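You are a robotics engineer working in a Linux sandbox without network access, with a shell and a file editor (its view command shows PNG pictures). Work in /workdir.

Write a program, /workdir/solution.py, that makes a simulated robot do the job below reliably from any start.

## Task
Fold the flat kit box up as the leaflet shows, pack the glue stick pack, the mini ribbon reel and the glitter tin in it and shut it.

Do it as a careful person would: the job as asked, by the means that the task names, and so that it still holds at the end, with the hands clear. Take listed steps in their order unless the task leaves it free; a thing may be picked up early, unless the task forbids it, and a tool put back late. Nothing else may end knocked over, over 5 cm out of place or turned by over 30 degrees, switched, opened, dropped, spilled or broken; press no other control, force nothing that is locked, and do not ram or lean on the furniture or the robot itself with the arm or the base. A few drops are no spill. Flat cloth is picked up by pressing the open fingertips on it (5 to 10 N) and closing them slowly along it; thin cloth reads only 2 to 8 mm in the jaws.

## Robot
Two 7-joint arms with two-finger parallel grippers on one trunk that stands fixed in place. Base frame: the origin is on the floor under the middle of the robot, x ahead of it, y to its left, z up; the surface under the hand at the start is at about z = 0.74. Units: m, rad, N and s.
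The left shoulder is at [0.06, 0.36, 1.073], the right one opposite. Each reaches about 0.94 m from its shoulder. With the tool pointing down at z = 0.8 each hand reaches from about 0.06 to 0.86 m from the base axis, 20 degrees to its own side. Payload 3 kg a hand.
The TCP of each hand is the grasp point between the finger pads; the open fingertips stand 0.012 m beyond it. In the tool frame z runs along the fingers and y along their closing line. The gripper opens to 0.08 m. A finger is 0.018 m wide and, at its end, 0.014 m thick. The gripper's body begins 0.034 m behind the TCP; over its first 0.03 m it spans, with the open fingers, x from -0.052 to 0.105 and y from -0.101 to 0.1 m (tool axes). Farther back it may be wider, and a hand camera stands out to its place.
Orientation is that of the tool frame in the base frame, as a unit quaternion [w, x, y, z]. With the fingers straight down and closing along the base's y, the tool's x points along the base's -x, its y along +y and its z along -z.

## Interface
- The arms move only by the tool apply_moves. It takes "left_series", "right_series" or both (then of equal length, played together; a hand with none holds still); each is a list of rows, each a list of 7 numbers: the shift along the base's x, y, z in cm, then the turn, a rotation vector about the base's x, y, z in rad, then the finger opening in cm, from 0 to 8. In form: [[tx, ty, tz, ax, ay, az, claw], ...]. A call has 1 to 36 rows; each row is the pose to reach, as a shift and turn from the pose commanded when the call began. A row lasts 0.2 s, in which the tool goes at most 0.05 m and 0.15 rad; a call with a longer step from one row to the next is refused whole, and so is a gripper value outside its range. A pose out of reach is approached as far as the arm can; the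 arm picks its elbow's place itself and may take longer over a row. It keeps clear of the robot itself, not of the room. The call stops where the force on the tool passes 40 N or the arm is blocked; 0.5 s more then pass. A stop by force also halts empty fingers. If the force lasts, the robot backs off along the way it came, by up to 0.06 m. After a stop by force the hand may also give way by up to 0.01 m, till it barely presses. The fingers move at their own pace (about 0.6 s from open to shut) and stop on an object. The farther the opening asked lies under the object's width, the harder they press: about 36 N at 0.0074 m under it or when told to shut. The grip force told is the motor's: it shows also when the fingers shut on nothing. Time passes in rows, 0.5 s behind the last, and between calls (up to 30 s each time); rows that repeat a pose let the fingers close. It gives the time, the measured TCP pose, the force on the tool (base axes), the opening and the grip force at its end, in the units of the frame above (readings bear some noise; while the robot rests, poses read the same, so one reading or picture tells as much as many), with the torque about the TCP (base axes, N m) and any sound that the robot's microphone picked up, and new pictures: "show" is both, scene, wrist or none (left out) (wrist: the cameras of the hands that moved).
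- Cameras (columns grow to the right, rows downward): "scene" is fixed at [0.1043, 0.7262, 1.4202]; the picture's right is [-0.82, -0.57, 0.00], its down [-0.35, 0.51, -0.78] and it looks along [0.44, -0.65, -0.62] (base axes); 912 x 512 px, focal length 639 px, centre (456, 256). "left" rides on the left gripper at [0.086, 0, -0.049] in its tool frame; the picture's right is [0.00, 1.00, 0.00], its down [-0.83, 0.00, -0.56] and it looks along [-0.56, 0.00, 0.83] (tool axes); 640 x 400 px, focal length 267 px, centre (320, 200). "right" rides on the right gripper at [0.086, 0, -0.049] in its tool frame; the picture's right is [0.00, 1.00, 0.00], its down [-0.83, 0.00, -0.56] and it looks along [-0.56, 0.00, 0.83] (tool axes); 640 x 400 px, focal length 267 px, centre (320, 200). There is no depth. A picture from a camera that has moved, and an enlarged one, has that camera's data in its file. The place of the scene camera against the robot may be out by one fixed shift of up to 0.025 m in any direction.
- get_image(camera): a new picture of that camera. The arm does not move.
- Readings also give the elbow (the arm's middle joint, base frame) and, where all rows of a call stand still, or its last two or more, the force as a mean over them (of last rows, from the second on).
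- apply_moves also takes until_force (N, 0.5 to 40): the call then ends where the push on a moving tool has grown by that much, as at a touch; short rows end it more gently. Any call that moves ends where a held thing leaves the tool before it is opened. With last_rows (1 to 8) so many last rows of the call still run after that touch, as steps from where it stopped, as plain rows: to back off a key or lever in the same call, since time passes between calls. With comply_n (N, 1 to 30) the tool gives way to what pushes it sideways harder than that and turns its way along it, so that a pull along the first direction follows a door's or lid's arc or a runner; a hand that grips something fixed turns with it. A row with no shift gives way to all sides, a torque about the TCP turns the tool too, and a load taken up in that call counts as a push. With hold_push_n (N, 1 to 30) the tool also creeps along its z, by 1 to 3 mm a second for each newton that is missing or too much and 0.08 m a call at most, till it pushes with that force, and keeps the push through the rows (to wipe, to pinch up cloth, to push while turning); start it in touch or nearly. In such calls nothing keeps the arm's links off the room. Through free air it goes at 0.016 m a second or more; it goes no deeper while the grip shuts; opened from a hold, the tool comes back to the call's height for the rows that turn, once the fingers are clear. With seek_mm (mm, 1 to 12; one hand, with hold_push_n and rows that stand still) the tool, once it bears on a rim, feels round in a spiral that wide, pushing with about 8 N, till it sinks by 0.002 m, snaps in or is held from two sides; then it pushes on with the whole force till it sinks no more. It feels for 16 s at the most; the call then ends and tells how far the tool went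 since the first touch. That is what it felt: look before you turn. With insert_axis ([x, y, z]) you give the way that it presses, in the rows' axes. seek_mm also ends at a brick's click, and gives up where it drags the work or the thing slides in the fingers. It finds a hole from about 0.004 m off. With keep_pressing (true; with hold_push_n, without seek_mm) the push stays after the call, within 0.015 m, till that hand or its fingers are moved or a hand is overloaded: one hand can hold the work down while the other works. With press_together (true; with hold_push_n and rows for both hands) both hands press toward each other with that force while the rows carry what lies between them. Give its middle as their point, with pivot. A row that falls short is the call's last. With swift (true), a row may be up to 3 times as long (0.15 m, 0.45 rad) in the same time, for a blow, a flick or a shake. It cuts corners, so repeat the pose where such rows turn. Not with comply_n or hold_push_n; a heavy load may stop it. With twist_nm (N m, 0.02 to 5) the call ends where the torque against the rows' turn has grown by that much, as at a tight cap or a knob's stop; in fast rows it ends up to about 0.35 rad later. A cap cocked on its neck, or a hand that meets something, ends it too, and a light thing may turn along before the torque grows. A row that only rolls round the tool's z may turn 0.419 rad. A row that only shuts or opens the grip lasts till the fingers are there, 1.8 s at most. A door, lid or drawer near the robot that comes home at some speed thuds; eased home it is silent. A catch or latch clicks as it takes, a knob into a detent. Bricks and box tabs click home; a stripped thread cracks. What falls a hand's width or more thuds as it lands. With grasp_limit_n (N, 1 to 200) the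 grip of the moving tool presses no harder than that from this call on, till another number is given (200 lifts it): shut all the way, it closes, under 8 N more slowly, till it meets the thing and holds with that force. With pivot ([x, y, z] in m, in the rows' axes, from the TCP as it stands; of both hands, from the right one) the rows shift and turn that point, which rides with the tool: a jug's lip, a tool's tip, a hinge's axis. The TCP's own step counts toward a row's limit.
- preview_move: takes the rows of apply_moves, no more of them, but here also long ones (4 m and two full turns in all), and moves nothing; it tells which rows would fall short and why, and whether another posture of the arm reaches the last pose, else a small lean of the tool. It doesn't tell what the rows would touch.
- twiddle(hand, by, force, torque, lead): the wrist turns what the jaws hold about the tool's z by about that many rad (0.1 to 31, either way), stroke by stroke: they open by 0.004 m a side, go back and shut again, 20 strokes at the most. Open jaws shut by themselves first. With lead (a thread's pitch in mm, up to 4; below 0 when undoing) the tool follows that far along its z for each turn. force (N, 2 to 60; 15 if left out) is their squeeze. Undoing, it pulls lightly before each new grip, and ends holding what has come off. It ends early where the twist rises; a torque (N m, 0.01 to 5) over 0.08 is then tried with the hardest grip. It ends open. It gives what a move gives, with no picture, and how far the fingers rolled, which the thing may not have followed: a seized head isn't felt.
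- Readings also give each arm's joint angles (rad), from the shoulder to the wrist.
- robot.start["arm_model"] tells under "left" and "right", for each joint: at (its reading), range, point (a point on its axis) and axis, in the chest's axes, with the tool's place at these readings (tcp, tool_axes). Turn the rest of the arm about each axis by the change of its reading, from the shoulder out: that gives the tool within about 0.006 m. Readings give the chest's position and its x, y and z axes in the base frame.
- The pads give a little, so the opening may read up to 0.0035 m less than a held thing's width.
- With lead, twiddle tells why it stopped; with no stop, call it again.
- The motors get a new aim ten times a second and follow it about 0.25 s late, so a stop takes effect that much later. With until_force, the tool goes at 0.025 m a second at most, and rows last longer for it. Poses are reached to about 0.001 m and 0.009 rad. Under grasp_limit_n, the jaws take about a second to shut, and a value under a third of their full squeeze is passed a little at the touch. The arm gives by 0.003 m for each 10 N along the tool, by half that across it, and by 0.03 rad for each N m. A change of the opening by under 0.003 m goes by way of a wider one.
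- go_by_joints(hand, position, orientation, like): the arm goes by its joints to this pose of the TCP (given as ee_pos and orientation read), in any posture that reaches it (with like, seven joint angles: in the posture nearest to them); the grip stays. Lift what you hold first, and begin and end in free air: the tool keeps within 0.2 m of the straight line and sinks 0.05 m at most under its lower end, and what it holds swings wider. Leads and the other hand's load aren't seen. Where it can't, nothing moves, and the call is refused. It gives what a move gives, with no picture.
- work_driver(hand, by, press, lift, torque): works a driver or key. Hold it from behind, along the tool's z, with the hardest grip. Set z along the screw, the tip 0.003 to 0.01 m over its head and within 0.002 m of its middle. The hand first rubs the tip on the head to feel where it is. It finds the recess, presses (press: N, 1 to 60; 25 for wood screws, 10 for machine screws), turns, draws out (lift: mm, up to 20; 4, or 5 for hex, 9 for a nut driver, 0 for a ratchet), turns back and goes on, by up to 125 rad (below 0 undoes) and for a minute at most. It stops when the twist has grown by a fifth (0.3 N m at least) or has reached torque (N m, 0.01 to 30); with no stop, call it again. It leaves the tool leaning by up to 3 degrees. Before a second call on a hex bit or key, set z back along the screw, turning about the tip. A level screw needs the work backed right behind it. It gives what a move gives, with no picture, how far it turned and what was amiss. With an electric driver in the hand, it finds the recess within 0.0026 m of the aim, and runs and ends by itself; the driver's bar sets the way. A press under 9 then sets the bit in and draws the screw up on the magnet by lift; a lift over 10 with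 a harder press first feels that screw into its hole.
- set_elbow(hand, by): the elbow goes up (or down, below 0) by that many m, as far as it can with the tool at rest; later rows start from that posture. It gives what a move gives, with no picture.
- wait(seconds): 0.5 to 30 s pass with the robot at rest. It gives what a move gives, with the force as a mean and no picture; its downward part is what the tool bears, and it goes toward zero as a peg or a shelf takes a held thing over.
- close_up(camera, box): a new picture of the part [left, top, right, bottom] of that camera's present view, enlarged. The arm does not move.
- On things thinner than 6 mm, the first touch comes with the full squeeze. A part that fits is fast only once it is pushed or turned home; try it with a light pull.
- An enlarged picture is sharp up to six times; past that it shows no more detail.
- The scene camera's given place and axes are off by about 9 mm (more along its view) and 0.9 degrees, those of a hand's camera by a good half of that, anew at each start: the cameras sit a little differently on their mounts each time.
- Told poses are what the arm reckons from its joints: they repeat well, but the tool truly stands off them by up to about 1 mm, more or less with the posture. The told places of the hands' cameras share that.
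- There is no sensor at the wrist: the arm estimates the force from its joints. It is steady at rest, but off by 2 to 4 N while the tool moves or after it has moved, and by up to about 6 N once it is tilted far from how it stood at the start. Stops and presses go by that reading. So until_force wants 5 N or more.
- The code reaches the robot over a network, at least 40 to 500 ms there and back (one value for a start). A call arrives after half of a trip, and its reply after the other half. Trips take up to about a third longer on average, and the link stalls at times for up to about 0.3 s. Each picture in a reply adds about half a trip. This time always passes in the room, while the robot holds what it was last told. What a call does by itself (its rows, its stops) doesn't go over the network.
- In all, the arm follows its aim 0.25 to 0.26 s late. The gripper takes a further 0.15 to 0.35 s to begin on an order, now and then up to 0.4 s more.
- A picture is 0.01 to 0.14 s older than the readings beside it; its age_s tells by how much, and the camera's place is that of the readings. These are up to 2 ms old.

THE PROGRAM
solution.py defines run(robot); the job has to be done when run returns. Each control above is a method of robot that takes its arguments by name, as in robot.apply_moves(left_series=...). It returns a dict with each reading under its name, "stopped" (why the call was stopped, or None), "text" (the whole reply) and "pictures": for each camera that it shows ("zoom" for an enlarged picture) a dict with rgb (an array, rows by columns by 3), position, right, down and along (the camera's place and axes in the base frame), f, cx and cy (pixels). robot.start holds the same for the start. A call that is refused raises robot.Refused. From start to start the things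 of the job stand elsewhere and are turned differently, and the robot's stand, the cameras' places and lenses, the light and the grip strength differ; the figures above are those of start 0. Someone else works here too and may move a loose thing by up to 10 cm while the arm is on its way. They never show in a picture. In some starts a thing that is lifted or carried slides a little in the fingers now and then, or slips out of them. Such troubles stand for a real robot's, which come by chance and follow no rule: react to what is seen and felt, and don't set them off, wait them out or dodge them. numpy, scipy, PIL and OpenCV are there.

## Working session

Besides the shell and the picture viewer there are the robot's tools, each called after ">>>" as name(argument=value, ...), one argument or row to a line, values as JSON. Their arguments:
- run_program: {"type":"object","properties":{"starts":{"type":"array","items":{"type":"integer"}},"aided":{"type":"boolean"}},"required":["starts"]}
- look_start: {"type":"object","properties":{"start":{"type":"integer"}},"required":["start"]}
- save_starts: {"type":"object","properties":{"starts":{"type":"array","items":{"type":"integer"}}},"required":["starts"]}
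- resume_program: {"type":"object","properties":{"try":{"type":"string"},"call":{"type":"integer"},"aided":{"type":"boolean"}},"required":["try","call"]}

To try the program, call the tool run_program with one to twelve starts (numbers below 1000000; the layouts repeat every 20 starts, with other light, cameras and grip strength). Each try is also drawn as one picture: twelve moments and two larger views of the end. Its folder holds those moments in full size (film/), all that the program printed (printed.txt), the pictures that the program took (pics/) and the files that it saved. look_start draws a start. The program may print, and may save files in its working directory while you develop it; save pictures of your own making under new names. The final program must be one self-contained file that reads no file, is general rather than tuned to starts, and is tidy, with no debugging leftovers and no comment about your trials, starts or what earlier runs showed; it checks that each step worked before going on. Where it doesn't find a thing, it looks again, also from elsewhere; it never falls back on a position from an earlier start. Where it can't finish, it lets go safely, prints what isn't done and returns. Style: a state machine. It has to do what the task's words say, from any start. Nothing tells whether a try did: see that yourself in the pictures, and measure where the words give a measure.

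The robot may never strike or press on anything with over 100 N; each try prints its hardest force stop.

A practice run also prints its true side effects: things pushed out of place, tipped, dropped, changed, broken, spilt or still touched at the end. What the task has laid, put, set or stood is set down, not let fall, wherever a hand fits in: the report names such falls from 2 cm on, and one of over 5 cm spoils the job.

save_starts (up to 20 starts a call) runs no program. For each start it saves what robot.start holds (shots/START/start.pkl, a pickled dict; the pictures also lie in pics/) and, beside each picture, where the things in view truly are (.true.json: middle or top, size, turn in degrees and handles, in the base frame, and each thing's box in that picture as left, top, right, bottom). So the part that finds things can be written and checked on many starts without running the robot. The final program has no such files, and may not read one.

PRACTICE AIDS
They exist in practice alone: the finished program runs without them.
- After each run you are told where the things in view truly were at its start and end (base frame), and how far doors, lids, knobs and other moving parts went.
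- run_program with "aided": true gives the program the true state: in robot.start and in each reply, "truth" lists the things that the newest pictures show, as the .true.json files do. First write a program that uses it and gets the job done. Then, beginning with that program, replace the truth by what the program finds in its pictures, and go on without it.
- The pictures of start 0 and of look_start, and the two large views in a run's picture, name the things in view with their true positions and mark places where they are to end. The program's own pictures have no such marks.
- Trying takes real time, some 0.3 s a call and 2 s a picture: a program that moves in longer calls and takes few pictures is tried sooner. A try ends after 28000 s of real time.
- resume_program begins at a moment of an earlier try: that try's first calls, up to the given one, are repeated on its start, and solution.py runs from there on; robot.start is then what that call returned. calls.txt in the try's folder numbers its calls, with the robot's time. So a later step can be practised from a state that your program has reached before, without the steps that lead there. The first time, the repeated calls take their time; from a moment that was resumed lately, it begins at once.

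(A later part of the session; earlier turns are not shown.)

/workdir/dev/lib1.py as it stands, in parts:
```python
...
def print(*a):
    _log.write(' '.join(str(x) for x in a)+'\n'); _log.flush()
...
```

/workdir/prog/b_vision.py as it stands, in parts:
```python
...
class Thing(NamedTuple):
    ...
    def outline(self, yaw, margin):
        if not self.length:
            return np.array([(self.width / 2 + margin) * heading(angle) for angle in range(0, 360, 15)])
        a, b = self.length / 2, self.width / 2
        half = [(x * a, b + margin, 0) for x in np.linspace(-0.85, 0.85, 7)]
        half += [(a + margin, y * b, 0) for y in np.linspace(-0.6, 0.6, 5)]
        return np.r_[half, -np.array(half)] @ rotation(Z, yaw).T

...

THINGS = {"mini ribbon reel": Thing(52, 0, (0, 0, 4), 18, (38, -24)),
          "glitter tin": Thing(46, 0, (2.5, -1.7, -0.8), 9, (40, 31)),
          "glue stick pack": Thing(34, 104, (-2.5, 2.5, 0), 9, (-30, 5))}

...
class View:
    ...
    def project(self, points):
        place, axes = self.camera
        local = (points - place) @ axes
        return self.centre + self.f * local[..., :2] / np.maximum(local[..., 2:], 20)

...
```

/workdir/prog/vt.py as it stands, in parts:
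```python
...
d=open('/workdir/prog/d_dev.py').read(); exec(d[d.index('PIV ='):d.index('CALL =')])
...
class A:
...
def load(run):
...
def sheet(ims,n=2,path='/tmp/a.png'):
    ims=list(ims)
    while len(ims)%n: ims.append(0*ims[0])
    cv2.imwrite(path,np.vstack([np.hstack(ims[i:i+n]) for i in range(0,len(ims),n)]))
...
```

```bash
cd /workdir; cat prog/c_job.py | tail -n +401; cat prog/d_dev.py
```

```text
        return "lock_tabs"

    def lock_tabs(self):
        """Holds the inner wall lightly, so that its tabs stand over their slots, and bears on it with the palm."""
        arm, clicks = self.right, self.rig.clicks
        self.left.rise(100)
        for w in (8.7, 9.3, 8.3, 9.0, 8.7):
            arm.follow(DEEP_PINCH.opened(14), STAY, STAY)
            arm.follow(Pose(w=w), STAY, STAY)
            arm.press(16)
            arm.press(29)
            log('  palm', arm.aim.tip, arm.force, arm.width)
            arm.follow(arm.aim.shifted(5 * Z), STAY, step=4)
            arm.settle()
            if self.rig.clicks > clicks:
                break
            arm.follow(DEEP_PINCH, STAY, STAY, STAY)
        else:
            self.locate(self.left, LID_VIEW, shapes=(FRONT_LOCKED,))
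            self.hold_back_ears()
            arm.release()
            raise Failed("the tabs did not click into their slots")
        arm.follow(Pose(w=36), STAY)
        arm.rise(65)
        self.angles.update(FRONT_LOCKED)
        return "seat_tabs"

    def seat_tabs(self):
        """Presses on the wall's top, which drives the tabs right home."""
        arm, on_top = self.right, tip((0, -76, 51), tool(-X), 0)
        self.locate(self.left, LID_VIEW)
        if arm.aim.tip[2] > 100:
            arm.fly(on_top.shifted(60 * Z))
        arm.follow(on_top.shifted(25 * Z), STAY, STAY, on_top.shifted(6 * Z))
        arm.touch(-Z, 15)
        arm.press(29)
        height = arm.aim.tip[2]
        log('  top', arm.aim.tip, arm.force)
        arm.rise(70)
        return "back_wall" if 44 < height < 52 else "inner_wall"

    # ---- the back wall and the lid's flap and wings

    @property
    def lid_y(self):
        """Where the box stands while the left hand works on the lid, which then is well within its reach."""
        return 705 - self.work_x

    def raise_lid(self, length):
        """Tips the box to get a finger under the flat lid's end, and stands the back wall up."""
        def at(back, lean, lid=0, beyond=0):
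            slope = max(back + lid, 90 - lean)
            point = on_panel(on_lid(back, lid, length + beyond), Y, slope, -20, 0)
            return tip(point, tool(Y, lean), 30, -FINGER_EDGE)

        self.left.fly(tip((0, length + 170, 130), tool(Y, 30), 30, -FINGER_EDGE))
        self.right.follow(self.held.turned(-83 * Y, X, 7), STAY, step=10)
        self.left.follow(at(8, 35, beyond=40), at(8, 35, beyond=3), at(12, 35), step=20)
        self.right.follow(self.held, step=10)
        self.left.follow(at(15, 38), at(20, 42), at(25, 45), *[at(a, 45) for a in range(30, 91, 10)],
                         at(90, 45, 10), at(90, 45, 20), STAY,
                         at(90, 45, 10), *[at(a, 45) for a in range(90, 49, -10)], at(45, 45, beyond=40), step=20)

    def back_wall(self):
        self.locate(self.right, LONG_VIEW, {"back wall": (0, 60), "flap": (0, 60)})
        self.pinch_front_wall()
        self.square_up(self.lid_y, self.pinch_front_wall)
        if self.angles["back wall"] < 25:
            self.locate(self.left, LID_VIEW)
            self.raise_lid(LID + FLAP)
        return "flap"

    def flap(self):
        """Hooks the flap, pinches it and folds it square while taking the lid down to the table."""
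        arm = self.left

        def at(back, angle, slant=90, **spread):
            edge = on_panel(on_lid(0, 0, LID, 0), Y, angle, FLAP)
            return astride(edge, Y, angle, slant, tool(-X), **spread).turned(BACK_HINGE, X, back)

        bent = min(self.angles["flap"], 35) if self.angles["flap"] > 15 else 0
        wide = [at(back, bent, 48 + bent, depth=8, gap=24, w=50) for back in (64, 55, 45, 35, 25)]
        arm.fly(wide[0])
        arm.follow(*wide[1:], at(25, bent, 48 + bent, gap=6, w=35), at(25, bent, 48 + bent), STAY, step=20)
        arm.follow(*[at(25, a, 48 + a) for a in np.linspace(bent, 42, 7)[1:]], STAY, STAY, step=8)
        if not 1 < arm.width < 5:
            raise Failed("the flap is not between the fingers")
        arm.follow(*[at(25 * (95 - a) / 53, a) for a in range(50, 96, 9)], STAY, step=12)
        if not 1 < arm.width < 5:
            raise Failed("the flap slipped out of the fingers")
        arm.follow(at(0, 80), at(1, 70), at(1, 70, gap=15, w=45), STAY, step=10)
        arm.rise(90)
        self.angles.update({"back wall": 4, "lid": 0, "flap": 47})
        return "wings"

    def fold_wing(self, side, pivot):
        """Rolls the box to bring a wing off the table, folds it up in a pinch and presses it flat."""
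        arm, outward = self.left, side * X
        bent = min(self.angles[f"{SIDES[side]} wing"], 35) if self.angles[f"{SIDES[side]} wing"] > 15 else 0

        def rolled(pose, roll):
            return pose.turned(-pivot * outward, Y, -side * roll)

        def at(roll, angle, slant=90, **spread):
            edge = on_panel(np.array([82 * side, 230, 1.5]), outward, angle, WING)
            return rolled(astride(edge, outward, angle, slant, tool(Y, 10), edge=4, **spread), roll)

        def over(x, z, w=40, y=220, lean=0):
            return tip((side * (82 + x), y, z), tool(Y, lean), w, 0, outward)

        arm.fly(at(38, bent, 48 + bent, depth=-40, gap=6, w=60))
        self.right.follow(*[rolled(self.held, roll) for roll in np.linspace(0, 38, 5)], STAY)
        arm.follow(at(38, bent, 48 + bent, gap=6, w=60), at(38, bent, 48 + bent, gap=2, w=35), at(38, bent, 48 + bent),
                   STAY, step=20)
        arm.follow(*[at(38, a, 48 + a) for a in np.linspace(bent, 42, 7)[1:]], STAY, STAY, step=8)
        if not 1 < arm.width < 5:
            raise Failed("the wing is not between the fingers")
        angles = (50, 60, 70, 80, 90, 100, 108)
        self.rig.follow({arm: [at(max(0, 80 - a), a) for a in angles],
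                         self.right: [rolled(self.held, max(0, 80 - a)) for a in angles]}, step=12)
        arm.follow(at(0, 95), at(0, 80), over(14, 25, 45, 226, 10), over(32, 31, 60, 226, 10), over(32, 35, 60),
                   step=10)
        self.right.press(28)
        arm.follow(over(0, 35, 60), over(-10, 33), over(-18, 27), over(-24, 19), over(-28, 11), over(-30, 4), STAY,
                   step=4)
        arm.follow(over(-31, 15), over(-26, 26), over(-15, 36), over(0, 42), over(10, 45), over(10, 100), step=10)
        self.right.ease(16)
        self.right.follow(self.held, STAY)

    def wings(self):
        self.locate(self.left, LID_END_VIEW, {"back wall": (0, 16), "near wing": (0, 116), "far wing": (0, 116)})
        self.pinch_front_wall()
        if self.square_up(self.lid_y, self.pinch_front_wall):
            return "wings"
        for side, pivot in ((NEAR, 120), (FAR, 88)):
            if self.angles[f"{SIDES[side]} wing"] < 78:
                self.fold_wing(side, pivot)
                self.angles[f"{SIDES[side]} wing"] = 90
                return "wings"
        return "open_lid"

    def open_lid(self):
        self.pinch_front_wall()
        self.raise_lid(LID)
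        self.angles.update({"back wall": 36, "lid": 4})
        self.left.fly(LEFT_ASIDE)
        return "pack"

    # ---- packing

    def pack(self):
        view = self.locate(self.right, TOP_VIEW, {"back wall": (0, 60)})
        if self.angles["back wall"] < 24:
            return "open_lid"
        frame = self.rig.frame
        inside = {name: view.find(thing, frame.origin + CARD * Z, 64) for name, thing in THINGS.items()}
        self.unpacked = [name for name, seen in inside.items() if not seen]
        astray = [name for name, seen in inside.items()
                  if seen and not THINGS[name].lies_well(frame.to_local(seen[0]), seen[1] - frame.yaw)]
        if not astray and not self.unpacked:
            return "crease_lid"
        name = (astray or self.unpacked)[0]
        self.pick_up(name, inside[name][0] if astray else self.seek(name))
        self.set_down(THINGS[name])
        return "pack"

    def seek(self, name):
        """Looks over the right half of the table for a thing."""
        for x, y in ((470, -220), (470, -20), (560, -340), (340, -340), (580, -120), (330, -100)):
            view = self.right.look(self.rig.frame.pose_to_local(camera_at((x, y, TABLE_HEIGHT + 340), -X, -22)))
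            seen = view.find(THINGS[name], np.array([x + 30, y, TABLE_HEIGHT + CARD]), 280)
            if seen:
                return seen[0]
        raise Failed(f"the {name} is not to be seen")

    def pick_up(self, name, place):
        """Looks at the thing from straight above and once more from just over it, and grips it."""
        arm, thing, frame = self.right, THINGS[name], self.rig.frame
        view = arm.look(camera_at(frame.to_local(place) + [-15, 0, 230], -X, -22))
        seen = view.find(thing, place, 130)
        if not seen:
            raise Failed(f"the {name} has gone from its place")
        place, yaw = seen
        choices = [wrap(yaw - 225, 180) + 225] if thing.length else range(150, 316, 15)
        camera = min(choices, key=lambda angle: view.clutter(place, thing.width, heading(angle + 90))
                     + abs(angle - 210) / 1500)
        R = tool(heading(camera - frame.yaw))
        seen = arm.look(tip(frame.to_local(place) + 85 * Z, R, 80)).find(thing, place, 20)
        if not seen or np.linalg.norm(seen[0] - place) > 9:
            raise Failed(f"the {name} has been moved")
        grasp = tip(frame.to_local(place) + 5 * Z, R, thing.width + 18)
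        arm.follow(grasp.shifted(24 * Z), STAY)
        if arm.follow(grasp, step=5, until_force=8):
            arm.follow(arm.aim.shifted(Z))
        if arm.aim.tip[2] > 17:
            raise Failed(f"the fingers did not get down beside the {name}")
        arm.follow(Pose(w=thing.width - 9), STAY, STAY, STAY)
        if abs(arm.width - thing.width) > 5:
            raise Failed(f"the {name} is not between the fingers")
        arm.job = "thing"

    def set_down(self, thing):
        """Carries the thing low over the table and the front wall, and stands it on the box's floor."""
        arm, (x, y) = self.right, thing.spot
        R, w, over = tool(-Y if thing.length else unit(-X - Y)), arm.aim.w, arm.aim.tip[2] - 8
        way = [arm.aim.shifted(26 * Z)]
        if np.abs(arm.aim.tip[:2]).max() > 85:
            way += [tip((x, -175, over + 34), R, w), tip((x, -150, over + 61), R, w), tip((x, y, over + 61), R, w)]
        arm.follow(*way, tip((x, y, over + 34), R, w), step=20, carrying=True)
        arm.follow(tip((x, y, over + 3), R, w), step=4, until_force=6, carrying=True)
        arm.follow(arm.aim.shifted(Z).opened(thing.width + 7), STAY, STAY, STAY)
        arm.rise(100)

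    # ---- shutting

    def hold_wall_top(self):
        self.right.press_on(tip((0, -78, 48), tool(-Y, 49), 70, FINGER_EDGE), 12)
        self.right.job = "wall top"

    def crease_lid(self):
        """Bends the lid's own crease, so that the lid comes to stand steeply over the box."""
        self.locate(self.right, TOP_VIEW, {"back wall": (0, 60)})
        self.hold_wall_top()

        def under_end(back, beyond=0):
            return tip(on_panel(on_lid(back, 0, LID + beyond), Y, max(back, 45), -20, 0), tool(Y, 45), 30, -FINGER_EDGE)

        def on_back(back, lid, clear=0):
            return tip(on_lid(back, lid, LID - 20, 1.5 + clear), tool(Y, 45), 30, -FINGER_EDGE)

        low = min(28, self.angles["back wall"] - 4)
        self.left.fly(under_end(low, 45))
        self.left.follow(under_end(low), under_end(35), under_end(45), *[on_back(a, 5) for a in range(50, 91, 10)],
                         *[on_back(90, a) for a in (15, 24, 32, 40, 48)], STAY, on_back(90, 40), on_back(75, 32),
                         on_back(60, 28), on_back(45, 24), on_back(30, 20, 10), step=20)
        self.angles.update(LID_OPEN)
        return "shut"

    def shut(self):
        """The left fingers hold the back wall up and the lid down; the right ones tuck the flap in."""
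        def behind(back, lid, tilt, r=93, clear=0):
            return tip(on_lid(back, lid, r, 1.5 + clear), tool(-X, 0, Y, tilt), 80, 0, -Y, 13)

        def clamp(slope, clear=0):
            return tip((0, 83.5 + clear, 40), tool(-X, 0, Y, slope + 5), 80, 0, Y)

        def tucker(point):
            return tip(point, tool(-Y, 30), 70, -FINGER_EDGE)

        def on_flap(slope, angle, clear=0):
            return tucker(on_panel(on_lid(90, 90 - slope, LID, 0), Y, 180 - slope + angle, 23, 1.5 + clear))

        if not self.right.job:
            self.hold_wall_top()
        self.left.fly(behind(40, 22, 48, 100, 50))
        self.left.follow(behind(40, 22, 48), behind(55, 25, 50), behind(70, 30, 50), behind(85, 38, 50), step=20)
        self.left.follow(clamp(42, 1), step=15)
        self.right.follow(self.right.aim.shifted(9 * Z), self.right.aim.shifted([0, -70, 12]))
        self.right.settle()
        self.right.job = None
        self.left.follow(clamp(35), clamp(27), STAY, step=15)
        self.right.follow(tucker((0, -150, 75)), tucker((0, -135, 135)), on_flap(27, 45, 12), step=20)
        tuck = ((25, 65), (23, 85), (20, 100), (17, 108), (17, 108), (14, 109))
        self.rig.follow({self.right: [on_flap(*stage) for stage in tuck],
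                         self.left: [clamp(slope) for slope, _ in tuck]}, step=4)
        log('  tuck', self.left.force, self.right.force)
        self.left.follow(clamp(11), clamp(9), STAY, step=3)
        log('  tuck', self.left.force, self.right.force)
        self.right.follow(tucker((0, -90, 66)), tucker((0, -140, 100)), step=10)
        self.left.follow(clamp(6), clamp(3), clamp(1), STAY, step=3)
        log('  tuck', self.left.force)
        self.left.follow(clamp(2, 5), clamp(6, 8))
        self.left.rise(100)
        self.angles.update(LID_SHUT)
        return "inspect"

    def inspect(self):
        self.left.fly(LEFT_ASIDE)
        self.locate(self.right, TOP_VIEW, {"lid": (10, 96)}, (LID_OPEN, LID_SHUT))
        slope = 180 - self.angles["back wall"] - self.angles["lid"]
        if slope > 20:
            return "shut"
        if slope > 4:
            self.right.fly(tip((0, -50, 125), tool(-Y), 60))
            self.right.follow(tip((0, -50, 48), tool(-Y), 60), step=4, until_force=10)
            self.right.rise(80)
            return "inspect"
        self.right.fly(RIGHT_ASIDE)
        return "done"


def run(robot):
    Job(robot).run()


# ================================================================ DEV
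import pickle, os, traceback
np.set_printoptions(precision=1, suppress=True, linewidth=200)
_log = open('log.txt', 'a')
def log(*a):
    _log.write(' '.join(str(x) for x in a) + '\n'); _log.flush()
PIV = {'left side': (-86.5, 0), 'right side': (86.5, 0), 'front wall': (0, -81.5), 'back wall': (0, 81.5)}
SH = {'left side':'L','right side':'R','left front ear':'lf','right front ear':'rf','left back ear':'lb','right back ear':'rb','front wall':'F','wall top':'T','inner wall':'I','back wall':'B','lid':'Lid','left lid wing':'lw','right lid wing':'rw','lid flap':'fl'}
def tmap(tr): return {t['name'].replace('flat kit box', '').strip(): t for t in tr}
def truth_frame(T):
    c = np.array(T['']['centre']); yaw = np.radians(T['']['yaw']); A = [(0, 0)]; B = [c[:2]]
    for n, q in PIV.items():
        if n in T: A.append(q); B.append(T[n]['pivot'][:2])
    for n, q in {'lid': (0, 126.5), 'lid flap': (0, 279), 'wall top': (0, -126.5), 'inner wall': (0, -133.5)}.items():
        par = {'lid': ['back wall'], 'lid flap': ['back wall', 'lid'], 'wall top': ['front wall'], 'inner wall': ['front wall', 'wall top']}[n]
        if n in T and all(k in T and abs(T[k]['now']) < 1 for k in par): A.append(q); B.append(T[n]['pivot'][:2])
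    A = np.array(A); B = np.array(B) * 1000
    if len(A) > 2:
        a = A - A.mean(0); b = B - B.mean(0)
        yaw = np.clip(np.arctan2((a[:, 0] * b[:, 1] - a[:, 1] * b[:, 0]).sum(), (a * b).sum()), yaw - .0087, yaw + .0087)
    R = rotation(Z, np.degrees(yaw))[:2, :2]
    return Frame(*(B.mean(0) - R @ A.mean(0)), np.degrees(yaw))
CALL = [0]
class Count:
    def __init__(s, r): s._r = r
    def __getattr__(s, n):
        v = getattr(s._r, n)
        if n in ('start', 'Refused'): return v
        def f(*a, **k):
            CALL[0] += 1; r = v(*a, **k)
            if r.get('stopped') and ('until_force' not in k or 'left the' in r['stopped']): log('   stop', CALL[0], r['stopped'].split(';')[0].replace('stopped in ','').replace('the held thing left the tool','slip').replace(' hand','')[:70])
            if 'short by' in r['text']: log('   short', CALL[0], re.findall(r'.*short by.*', r['text'])[0][:150])
            for l in re.findall(r'heard:.*', r['text']): log('   ', CALL[0], l)
            return r
        return f
TN={'left side':'near side','right side':'far side','left front ear':'near front ear','right front ear':'far front ear','left back ear':'near back ear','right back ear':'far back ear','front wall':'front wall','wall top':'wall top','inner wall':'inner wall','back wall':'back wall','lid':'lid','left lid wing':'near wing','right lid wing':'far wing','lid flap':'flap'}
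J = [None]
_look = Arm.look
def spy(arm, pose=None):
    v = _look(arm, pose); v.T = J[0].note(arm); return v
Arm.look = spy
_find = View.find
def spyfind(v, thing, around, reach):
    r = _find(v, thing, around, reach); n = [k for k in THINGS if THINGS[k] is thing][0]
    t = np.array(v.T[n]['centre']) * 1000 if n in v.T else None
    if r and t is not None and np.linalg.norm((r[0] - t)[:2]) > 4: log('  find', CALL[0], n[:4], 'err', (r[0] - t)[:2])
    if not r and t is not None and np.abs(t - around)[:2].max() < reach: log('  find', CALL[0], n[:4], 'MISSED')
    return r
View.find = spyfind
_loc = View.locate
def spyloc(v, frame, angles, ranges, shapes):
    r = _loc(v, frame, angles, ranges, shapes); T = v.T
    if not r: log('  loc', CALL[0], 'NONE'); return r
    f, a = r; o = ''; g = v.agreement(f, a)
    if f.distance(frame) > 6: o += ' moved %s %.1f' % (frame.to_local(f.origin)[:2].round(), f.yaw - frame.yaw)
    if g < .6: o += ' agree %.2f' % g
    if '' in T:
        t = truth_frame(T)
        if f.distance(t) > 2.8: o += ' ERR %s %.1f' % (t.to_local(f.origin)[:2], f.yaw - t.yaw)
        o += ''.join(f" {SH[k]}={T[k]['now']:.0f}/{a[n]:.0f}" for k, n in TN.items() if k in T and (abs(T[k]['now'] - a[n]) > (6 if n in ranges else 11) or abs(a[n] - angles[n]) > 6))
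    else: o += ''.join(f" {SH[k]}=/{a[n]:.0f}" for k, n in TN.items() if abs(a[n] - angles[n]) > 6)
    if o: log('  loc', CALL[0], o)
    return r
View.locate = spyloc
class Dev(Job):
    state = ''
    def note(s, arm):
        rep = s.rig.reply; T = tmap(rep.get('truth') or [])
        pic = dict(rep['pictures'][arm.name]); pic['rgb'] = cv2.imencode('.png', pic['rgb'])[1]
        f = s.rig.frame
        pickle.dump(dict(pic=pic, truth=rep.get('truth'), state=s.state, arm=arm.name, angles=dict(s.angles), frame=(*f.origin, f.yaw), mount=arm.mount,
                         hands={a.name: tuple(a.measured) for a in (s.left, s.right)}), open('v%03d.pkl' % CALL[0], 'wb'))
        return T
    def angles_line(s, T):
        return ' '.join(f"{v}={T[k]['now']:.0f}" for k, v in SH.items() if k in T and abs(T[k]['now']) > .6)
    def truth(s):
        T = {}
        for cam in ('left', 'right', 'scene'):
            s.rig.call('get_image', camera=cam); T.update(tmap(s.rig.reply.get('truth') or []))
        return T
    def peek(s, tag):
        T = s.truth()
        d = s.rig.frame.to_local(np.array(T['']['centre']) * 1000) if '' in T else None
        log('  ' + tag, d, s.angles_line(T), 'w%.1f/%.1f' % (s.left.width, s.right.width))
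    def run(s):
        state, visits, failures, before = FIRST, Counter(), Counter(), None
        while state not in ('done', LAST):
            visits[state] += 1
            if visits[state] > s.MOST_VISITS or failures[state] >= 3 or sum(failures.values()) > 7: log('GAVE UP', state); break
            pickle.dump((state, s.rig.frame.origin, s.rig.frame.yaw, s.angles, None, s.work_x, s.grip and tuple(s.grip), s.unpacked,
                         [(a.job, tuple(a.target), a.mount, a.bearing, a.sunk) for a in (s.left, s.right)]), open('s_%s_%d.pkl' % (state, CALL[0]), 'wb'))
            log(state if state != before else ' +', CALL[0], 't=%.1f' % s.rig.reply['time']); s.state = before = state
            try: state = getattr(s, state)()
            except Failed as e:
                log('FAILED', CALL[0], e); s.peek('at'); failures[state] += 1; s.let_go(); state = s.RETRY_FROM.get(state, state); before = None
            except Exception: log('CRASH', traceback.format_exc()); break
        s.peek('END ' + state)
def run(robot):
    global FIRST
    j = J[0] = Dev(Count(robot))
    if RESUME:
        CALL[0], data = RESUME[min(RESUME, key=lambda t: abs(t - robot.start['time']))]
        FIRST, o, yaw, j.angles, _, j.work_x, grip, j.unpacked, arms = pickle.loads(data)
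        j.rig.frame = Frame(o[0], o[1], yaw, o[2]); j.grip = grip and Pose(*grip); j.overview = True
        for a, (job, t, *m) in zip((j.left, j.right), arms): a.job, a.target, (a.mount, a.bearing, a.sunk) = job, Pose(*t), m
    j.run()
```

```bash
cd /workdir; cat prog/a_core.py
```

```text
"""Folds the flat kit box, packs the three things from the tray in it and shuts it.

Lengths are in mm and angles in degrees. The manoeuvres are written in the box's frame: its origin
lies on the table under the middle of the box's floor, y points to the lid and x to the far side.

Folded card springs back by about two fifths, so the sides, the ears and the lid's wings are bent
far past square. The lid's flap is not: its spring against the front wall keeps the lid shut.
"""
import itertools
import re
from collections import Counter
from typing import NamedTuple

import cv2
import numpy as np
from scipy.optimize import least_squares
from scipy.spatial import KDTree
from scipy.spatial.transform import Rotation

X, Y, Z = np.eye(3)
TABLE_HEIGHT = 740.0
FINGER_REACH = 12.0   # from the TCP to the fingertips
FINGER_EDGE = 8.5     # from a fingertip's middle to its edge on the camera's side
CAMERA_MOUNT = np.array([86.0, 0.0, -49.0])


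class Failed(Exception):
    """A step did not have its effect."""


# ---------------------------------------------------------------- geometry

def cos(degrees):
    return np.cos(np.radians(degrees))


def sin(degrees):
    return np.sin(np.radians(degrees))


def unit(vector):
    return np.asarray(vector, float) / np.linalg.norm(vector)


def wrap(degrees, period=360):
    return (degrees + period / 2) % period - period / 2


def heading(degrees):
    return cos(degrees) * X + sin(degrees) * Y


def rotation(axis, degrees):
    return Rotation.from_rotvec(unit(axis) * np.radians(degrees)).as_matrix()


def rotation_vector(matrix):
    return Rotation.from_matrix(matrix).as_rotvec()


class Pose(NamedTuple):
    """The TCP's place, the tool's axes and the jaws' opening; None leaves one as it is."""
    p: np.ndarray = None
    R: np.ndarray = None
    w: float = None

    def shifted(self, by):
        return self._replace(p=self.p + by)

    def turned(self, pivot, axis, degrees):
        R = rotation(axis, degrees)
        return Pose(pivot + R @ (self.p - pivot), R @ self.R, self.w)

    def opened(self, w):
        return self._replace(w=max(w, 0.0))

    @property
    def tip(self):
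        return self.p + FINGER_REACH * self.R[:, 2]


STAY = Pose()


class Frame:
    """A frame that lies flat on the table."""

    def __init__(self, x, y, yaw, z=TABLE_HEIGHT):
        self.origin, self.yaw, self.R = np.array([x, y, z], float), yaw, rotation(Z, yaw)

    def placed(self, x, y, yaw):
        return Frame(x, y, yaw, self.origin[2])

    def distance(self, other):
        """How far the box's corners lie apart in the two frames, roughly."""
        return np.linalg.norm(self.origin - other.origin) + 2 * abs(self.yaw - other.yaw)

    def to_base(self, points):
        return np.asarray(points) @ self.R.T + self.origin

    def to_local(self, points):
        return (np.asarray(points) - self.origin) @ self.R

    def pose_to_base(self, pose):
        return Pose(None if pose.p is None else self.to_base(pose.p),
                    None if pose.R is None else self.R @ pose.R, pose.w)

    def pose_to_local(self, pose):
        return Pose(self.to_local(pose.p), self.R.T @ pose.R, pose.w)


def tool(camera, lean=0, toward=X, tilt=0):
    """Fingers down with the camera on the given side; the wrist leans that way, then tilts."""
    upright = np.column_stack([camera, np.cross(camera, Z), -Z])
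    return rotation(np.cross(Z, toward), tilt) @ rotation(np.cross(Z, camera), lean) @ upright


def tip(point, R, w, edge=0.0, finger=None, back=0.0):
    """The pose that puts the fingertips at a point.

    By default that is the spot midway between them. `finger` picks the inner face of the finger
    on that side, `back` goes from there into the finger and `edge` toward the camera.
    """
    side = 0 if finger is None else np.sign(R[:, 1] @ finger)
    return Pose(np.asarray(point, float) - R @ [edge, side * (w / 2 + back), FINGER_REACH], R, w)


def camera_at(point, camera, lean):
    """The pose that puts the hand's camera at a point, with the fingers wide out of its way."""
    R = tool(camera, lean)
    return Pose(np.asarray(point, float) - R @ CAMERA_MOUNT, R, 80)


def on_panel(hinge, outward, angle, r, out=1.5):
    """A point r from the hinge of a panel raised by the angle; at out=1.5 on its outer face."""
    return (hinge + r * (cos(angle) * outward + sin(angle) * Z)
            + out * (sin(angle) * outward - cos(angle) * Z))


# ---------------------------------------------------------------- the robot

class Kinematics:
    """Finds an elbow-up posture of one arm, well inside its joints' ranges."""

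    def __init__(self, start, hand):
        model = start["arm_model"][hand]
        axes, chest = np.array(start["chest axes"]).T, np.array(start["chest position"])
        self.zero, self.range = np.array(model["at"]), np.array(model["range"])
        self.points = 1000 * (np.array(model["point"]) @ axes.T + chest)
        self.axes = np.array([unit(axes @ axis) for axis in model["axis"]])
        self.tcp = 1000 * (axes @ model["tcp"] + chest)
        self.tool_axes = axes @ np.array(model["tool_axes"]).T
        self.side = 1 if hand == "left" else -1

    def forward(self, joints):
        """The TCP, the tool's axes and how far the elbow is swung out from straight up (rad)."""
        R, shift, points = np.eye(3), np.zeros(3), []
        turns = Rotation.from_rotvec(self.axes * (joints - self.zero)[:, None]).as_matrix()
        for turn, point in zip(turns, self.points):
            points.append(R @ point + shift)
            shift, R = shift + R @ (point - turn @ point), R @ turn
        reach, elbow = unit(points[4] - points[0]), points[3] - points[0]
        up = unit(Z - reach * reach[2])
        swing = np.arctan2(self.side * elbow @ np.cross(up, reach), elbow @ up)
        return R @ self.tcp + shift, R @ self.tool_axes, swing

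    def posture(self, pose):
        reach = pose.p - self.points[0]
        bearing = np.arctan2(reach[1], reach[0])
        roll = self.side * (np.arctan2(-pose.R[0, 1], pose.R[1, 1]) - bearing)
        middle = self.range[6].mean()
        low, high = self.range[:, 0] + 0.15, self.range[:, 1] - 0.15
        seed = np.clip([-self.side * bearing, 0.4, 0, 2.1, 0, 0.7, middle + wrap(roll - middle, 2 * np.pi)],
                       low + 0.01, high - 0.01)

        def misfit(joints):
            p, R, swing = self.forward(joints)
            return np.r_[(p - pose.p) / 10, 20 * rotation_vector(R @ pose.R.T),
                         0.5 * (swing - 0.17), 0.03 * (joints - seed)]

        return least_squares(misfit, seed, bounds=(low, high), max_nfev=60).x


class Rig:
    """Both arms, the newest readings and the frame in which poses are given."""

    def __init__(self, robot):
        self.robot, self.reply, self.frame = robot, robot.start, Frame(0, 0, 0)
        self.left, self.right = Arm(self, "left"), Arm(self, "right")
        self.clicks = 0

    def call(self, control, **arguments):
        try:
            self.reply = {**self.reply, **getattr(self.robot, control)(**arguments)}
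        except self.robot.Refused as refusal:
            raise Failed(f"the robot refused a move ({refusal})")
        self.clicks += sum(line.count("click") for line in re.findall(r"heard:.*", self.reply["text"]))

    def rows(self, paths, step):
        """Cuts paths of equally many poses into rows short enough for the robot."""
        rows = {arm: [arm.target] for arm in paths}
        for poses in zip(*paths.values()):
            legs, count = [], 1
            for arm, pose in zip(paths, poses):
                a = rows[arm][-1]
                b = Pose(*(old if new is None else new
                           for old, new in zip(a, self.frame.pose_to_base(pose))))
                turn = rotation_vector(b.R @ a.R.T)
                length = max(np.linalg.norm(b.p - a.p) / step, np.linalg.norm(turn) / 0.12)
                count = max(count, int(np.ceil(length - 1e-6)))
                legs.append((arm, a, b, turn))
            for arm, a, b, turn in legs:
                rows[arm] += [Pose(a.p + k * (b.p - a.p), Rotation.from_rotvec(k * turn).as_matrix() @ a.R,
                                   a.w + k * (b.w - a.w)) for k in np.arange(1, count + 1) / count]
        return {arm: series[1:] for arm, series in rows.items()}

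    def follow(self, paths, step=40, carrying=False, **options):
        """Moves one or both arms along their paths; tells whether a touch asked for ended that."""
        rows = self.rows(paths, step)
        total, done, jolts = min(map(len, rows.values())), 0, 0
        for _ in range(total + 10):
            if done == total:
                return False
            part = {arm: series[done:done + 36] for arm, series in rows.items()}
            self.call("apply_moves", **{arm.name + "_series": arm.series(part[arm]) for arm in part}, **options)
            stopped, text = self.reply["stopped"] or "", self.reply["text"]
            short = max(map(float, re.findall(r"short by ([\d.]+) m", text)), default=0) > 0.003
            for arm in part:
                arm.target, arm.bearing = part[arm][-1], 0
                arm.sunk |= "hold_push_n" in options
                if stopped or "out of reach" in text or "hold_push_n" in options:
                    arm.settle()
            row = int((re.findall(r"in row (\d+)", stopped) or [1])[0])
            if "passed its limit" in stopped:
                jolts += 1
                self.renew_presses()
            if "left the tool" in stopped and carrying:
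                raise Failed("the load slipped out of the fingers")
            if "left the tool" in stopped:
                done += row - 1   # card that slides off a pad counts as a lost load, though it is meant to
            elif stopped and "until_force" in options:
                return True
            elif "passed its limit" in stopped and "hold_push_n" in options and jolts < 3:
                done += row - 1   # the first touch of hard things gives a short jolt
            elif stopped or short:
                raise Failed(f"a move was cut short ({stopped.split(';')[0] or 'out of reach'})")
            else:
                done = min(total, done + 36)
        raise Failed("a move was interrupted again and again")

    def renew_presses(self):
        """A stop by force ends the other hand's press too."""
        for arm in (self.left, self.right):
            if arm.bearing:
                arm.settle()
                arm.press(arm.bearing)


class Arm:
    """One arm with its gripper and its camera."""

    def __init__(self, rig, name):
        self.rig, self.name = rig, name
        self.kinematics = Kinematics(rig.robot.start, name)
        self.target = self.measured   # the commanded pose, in the base frame
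        self.sunk = False             # whether a push has taken that pose off the measured one
        self.bearing = 0              # the force with which it keeps pressing down
        self.job = None               # what the hand keeps holding between steps
        self.mount = np.zeros(6)      # how far the camera sits off its told place

    def reading(self, key):
        return np.array(self.rig.reply[f"{self.name}_{key}"], float)

    @property
    def measured(self):
        R = Rotation.from_quat(np.roll(self.reading("orientation"), -1)).as_matrix()
        return Pose(1000 * self.reading("ee_pos"), R, self.width)

    @property
    def aim(self):
        return self.rig.frame.pose_to_local(self.target)

    @property
    def width(self):
        return 1000 * float(self.reading("gripper_width"))

    @property
    def force(self):
        return self.reading("contact_force") @ self.rig.frame.R

    def settle(self):
        """Takes the measured pose for the commanded one, as the robot does after a stop."""
        self.target = self.measured._replace(w=self.target.w)

    def series(self, rows):
        return [[*map(float, (row.p - self.target.p) / 10), *map(float, rotation_vector(row.R @ self.target.R.T)),
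                 float(np.clip(row.w / 10, 0, 8))] for row in rows]

    def follow(self, *poses, step=40, **options):
        return self.rig.follow({self: poses}, step, **options)

    def fly(self, pose):
        """Goes through free air to a pose, into a posture that suits what follows."""
        if self.job:
            self.release()
        goal = self.rig.frame.pose_to_base(pose)
        self.rig.call("go_by_joints", hand=self.name, position=(goal.p / 1000).tolist(),
                      orientation=np.roll(Rotation.from_matrix(goal.R).as_quat(), 1).tolist(),
                      like=self.kinematics.posture(goal).tolist())
        self.job, self.sunk, self.bearing = None, False, 0
        if self.rig.reply["stopped"]:
            self.settle()
            raise Failed(f"the {self.name} arm was stopped on its way ({self.rig.reply['stopped']})")
        self.target = goal._replace(w=self.target.w)
        if abs(pose.w - self.target.w) > 0.5:
            self.follow(Pose(w=pose.w))

    def rise(self, height):
        """Goes up into free air, where the commanded pose can be read anew after a push."""
        self.follow(self.aim.shifted(height * Z), STAY)
        if self.sunk:
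            self.settle()
        self.job, self.sunk = None, False

    def release(self):
        """Lets go of whatever the fingers hold or bear on, and backs off into free air."""
        if self.job == "thing":
            self.touch(-Z, self.aim.tip[2])
        if self.bearing:
            self.follow(self.aim.shifted(12 * Z))
        self.follow(Pose(w=min(self.width + 22, 80)), STAY)
        self.follow(self.aim.shifted(-40 * self.aim.R[:, 2]), step=20)
        self.rise(max(20, 125 - self.aim.tip[2]))

    def touch(self, direction, reach):
        """Creeps on until the hand meets something, and tells whether it did."""
        return self.follow(self.aim.shifted(reach * direction), step=2, until_force=6)

    def graze(self):
        """Comes down till the fingertips just touch the table; the first touch bounces a little."""
        if self.touch(-Z, 10):
            self.follow(self.aim.shifted(-4 * Z), step=0.4, until_force=5)

    def push(self, direction, newtons, shifts, **options):
        """Leans gently on what the hand touches, then goes through the shifts while pushing that way."""
        axis = (self.rig.frame.R @ direction).tolist()
        self.follow(STAY, STAY, STAY, hold_push_n=5, insert_axis=axis)
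        self.follow(*[self.aim.shifted(shift) for shift in shifts], hold_push_n=newtons, insert_axis=axis, **options)

    def press(self, newtons):
        """Bears down, and goes on doing so until this hand is moved."""
        self.push(-Z, newtons, np.zeros((5, 3)), keep_pressing=True)
        self.bearing = newtons

    def ease(self, height):
        """Ends a press, but keeps the grip."""
        job = self.job
        self.rise(height)
        self.job = job

    def land(self, pose):
        """Comes down on something that is expected at the pose."""
        self.fly(pose.shifted(max(60, 110 - pose.tip[2]) * Z))
        self.follow(pose.shifted(7 * Z))
        if not self.touch(-Z, 14):
            raise Failed("there was nothing under the fingers")

    def press_on(self, pose, newtons):
        self.land(pose)
        self.press(newtons)

    def look(self, pose=None):
        if pose:
            self.fly(pose)
        self.rig.call("get_image", camera=self.name)
        other = self.rig.right if self is self.rig.left else self.rig.left
        return View(self.rig.reply["pictures"][self.name], self, other.measured)
```

```bash
cd /workdir; cat >> prog/vt.py <<'E'
def loadm(run,state=None):
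    out=[]
    for v in load(run)[1]:
        a=A(v.arm.name); a.mount=np.array(v.d['mount']); v.arm=a
        if state is None or v.state in state: out.append(v)
    return out
def one(run,n): return [v for v in loadm(glob.glob(run)[0]) if v.tag.endswith('v%03d'%n)][0]
E
cat > /tmp/t6.py <<'E'
exec(open('/workdir/prog/vt.py').read())
L=[(0,363,'glue stick pack'),(4,313,'glue stick pack'),(5,384,'glue stick pack'),(3,287,'mini ribbon reel'),(9,361,'mini ribbon reel'),(12,313,'mini ribbon reel')]
ims=[]
for s,n,name in L:
    v=one(f'runs/086_start{s}',n); im=v.rgb[:,:,::-1].copy()
    for nm,th in THINGS.items():
        if nm not in v.T: continue
        t=v.T[nm]; c=np.array(t['centre'])*1000
        if nm==name: print(s,n,t)
        foot=np.r_[c[:2],743]
        for p in v.project(foot+th.level*Z+th.outline(t['yaw'],0)): cv2.circle(im,tuple(int(x) for x in p),1,(0,0,255),-1)
    cv2.putText(im,v.tag,(5,18),0,.6,(0,0,255),2); ims.append(im)
sheet(ims,2)
E
python3 /tmp/t6.py
```

```text
0 363 {'name': 'glue stick pack', 'centre': [0.434, -0.227, 0.752], 'size': [0.104, 0.034, 0.017], 'yaw': -50.0, 'tilt': 0, 'foot_top_z': [0.744, 0.761]}
4 313 {'name': 'glue stick pack', 'centre': [0.405, -0.395, 0.752], 'size': [0.104, 0.034, 0.017], 'yaw': -7.0, 'tilt': 0, 'foot_top_z': [0.744, 0.761]}
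5 384 {'name': 'glue stick pack', 'centre': [0.388, -0.273, 0.752], 'size': [0.104, 0.034, 0.017], 'yaw': -26.0, 'tilt': 0, 'foot_top_z': [0.744, 0.761]}
3 287 {'name': 'mini ribbon reel', 'centre': [0.412, -0.117, 0.753], 'size': [0.052, 0.052, 0.018], 'yaw': 79.0, 'tilt': 0, 'foot_top_z': [0.744, 0.762]}
9 361 {'name': 'mini ribbon reel', 'centre': [0.593, 0.004, 0.753], 'size': [0.052, 0.052, 0.018], 'yaw': -8.0, 'tilt': 0, 'foot_top_z': [0.744, 0.762]}
12 313 {'name': 'mini ribbon reel', 'centre': [0.526, -0.188, 0.753], 'size': [0.052, 0.052, 0.018], 'yaw': -77.0, 'tilt': 0, 'foot_top_z': [0.744, 0.762]}
```

View /tmp/a.png

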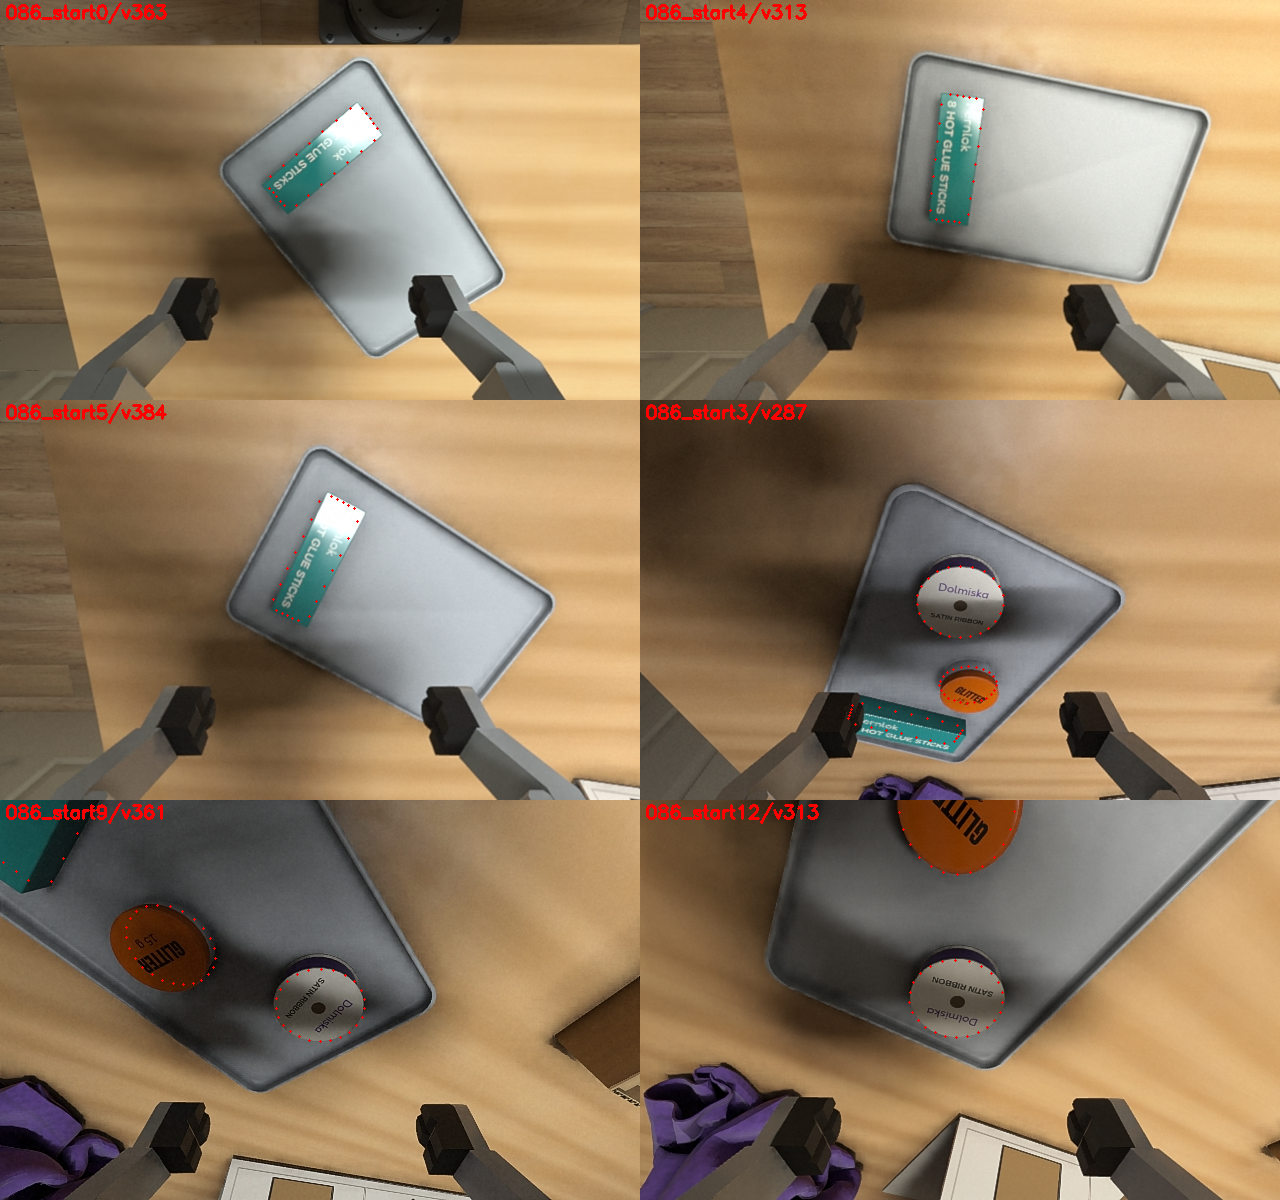

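```bash
cd /workdir; cat > /tmp/t7.py <<'E'
exec(open('/workdir/prog/vt.py').read())
vs=[v for r in sorted(glob.glob('runs/086*')) for v in loadm(r,('pack',))]
print(len(vs)); print([v.tag[9:] for v in vs if 'start0/' in v.tag or 'start5/' in v.tag])
ims=[]
for s,n in [(5,364),(0,359),(0,357),(4,307)]:
    c=[v for v in vs if f'start{s}/' in v.tag]; v=min(c,key=lambda v:abs(int(v.tag[-3:])-n))
    im=v.rgb[:,:,::-1].copy(); cv2.putText(im,v.tag,(5,18),0,.6,(0,0,255),2); ims.append(im)
sheet(ims,2)
E
python3 /tmp/t7.py
```

```text
145
['0/v325', '0/v327', '0/v329', '0/v331', '0/v341', '0/v343', '0/v345', '0/v347', '0/v357', '0/v359', '0/v361', '0/v363', '0/v376', '0/v378', '0/v380', '0/v382', '0/v395', '0/v397', '0/v399', '0/v401', '5/v346', '5/v348', '5/v350', '5/v352', '5/v362', '5/v364', '5/v366', '5/v368', '5/v370', '5/v380', '5/v382', '5/v384', '5/v397', '5/v399', '5/v401', '5/v414', '5/v416', '5/v418']
```

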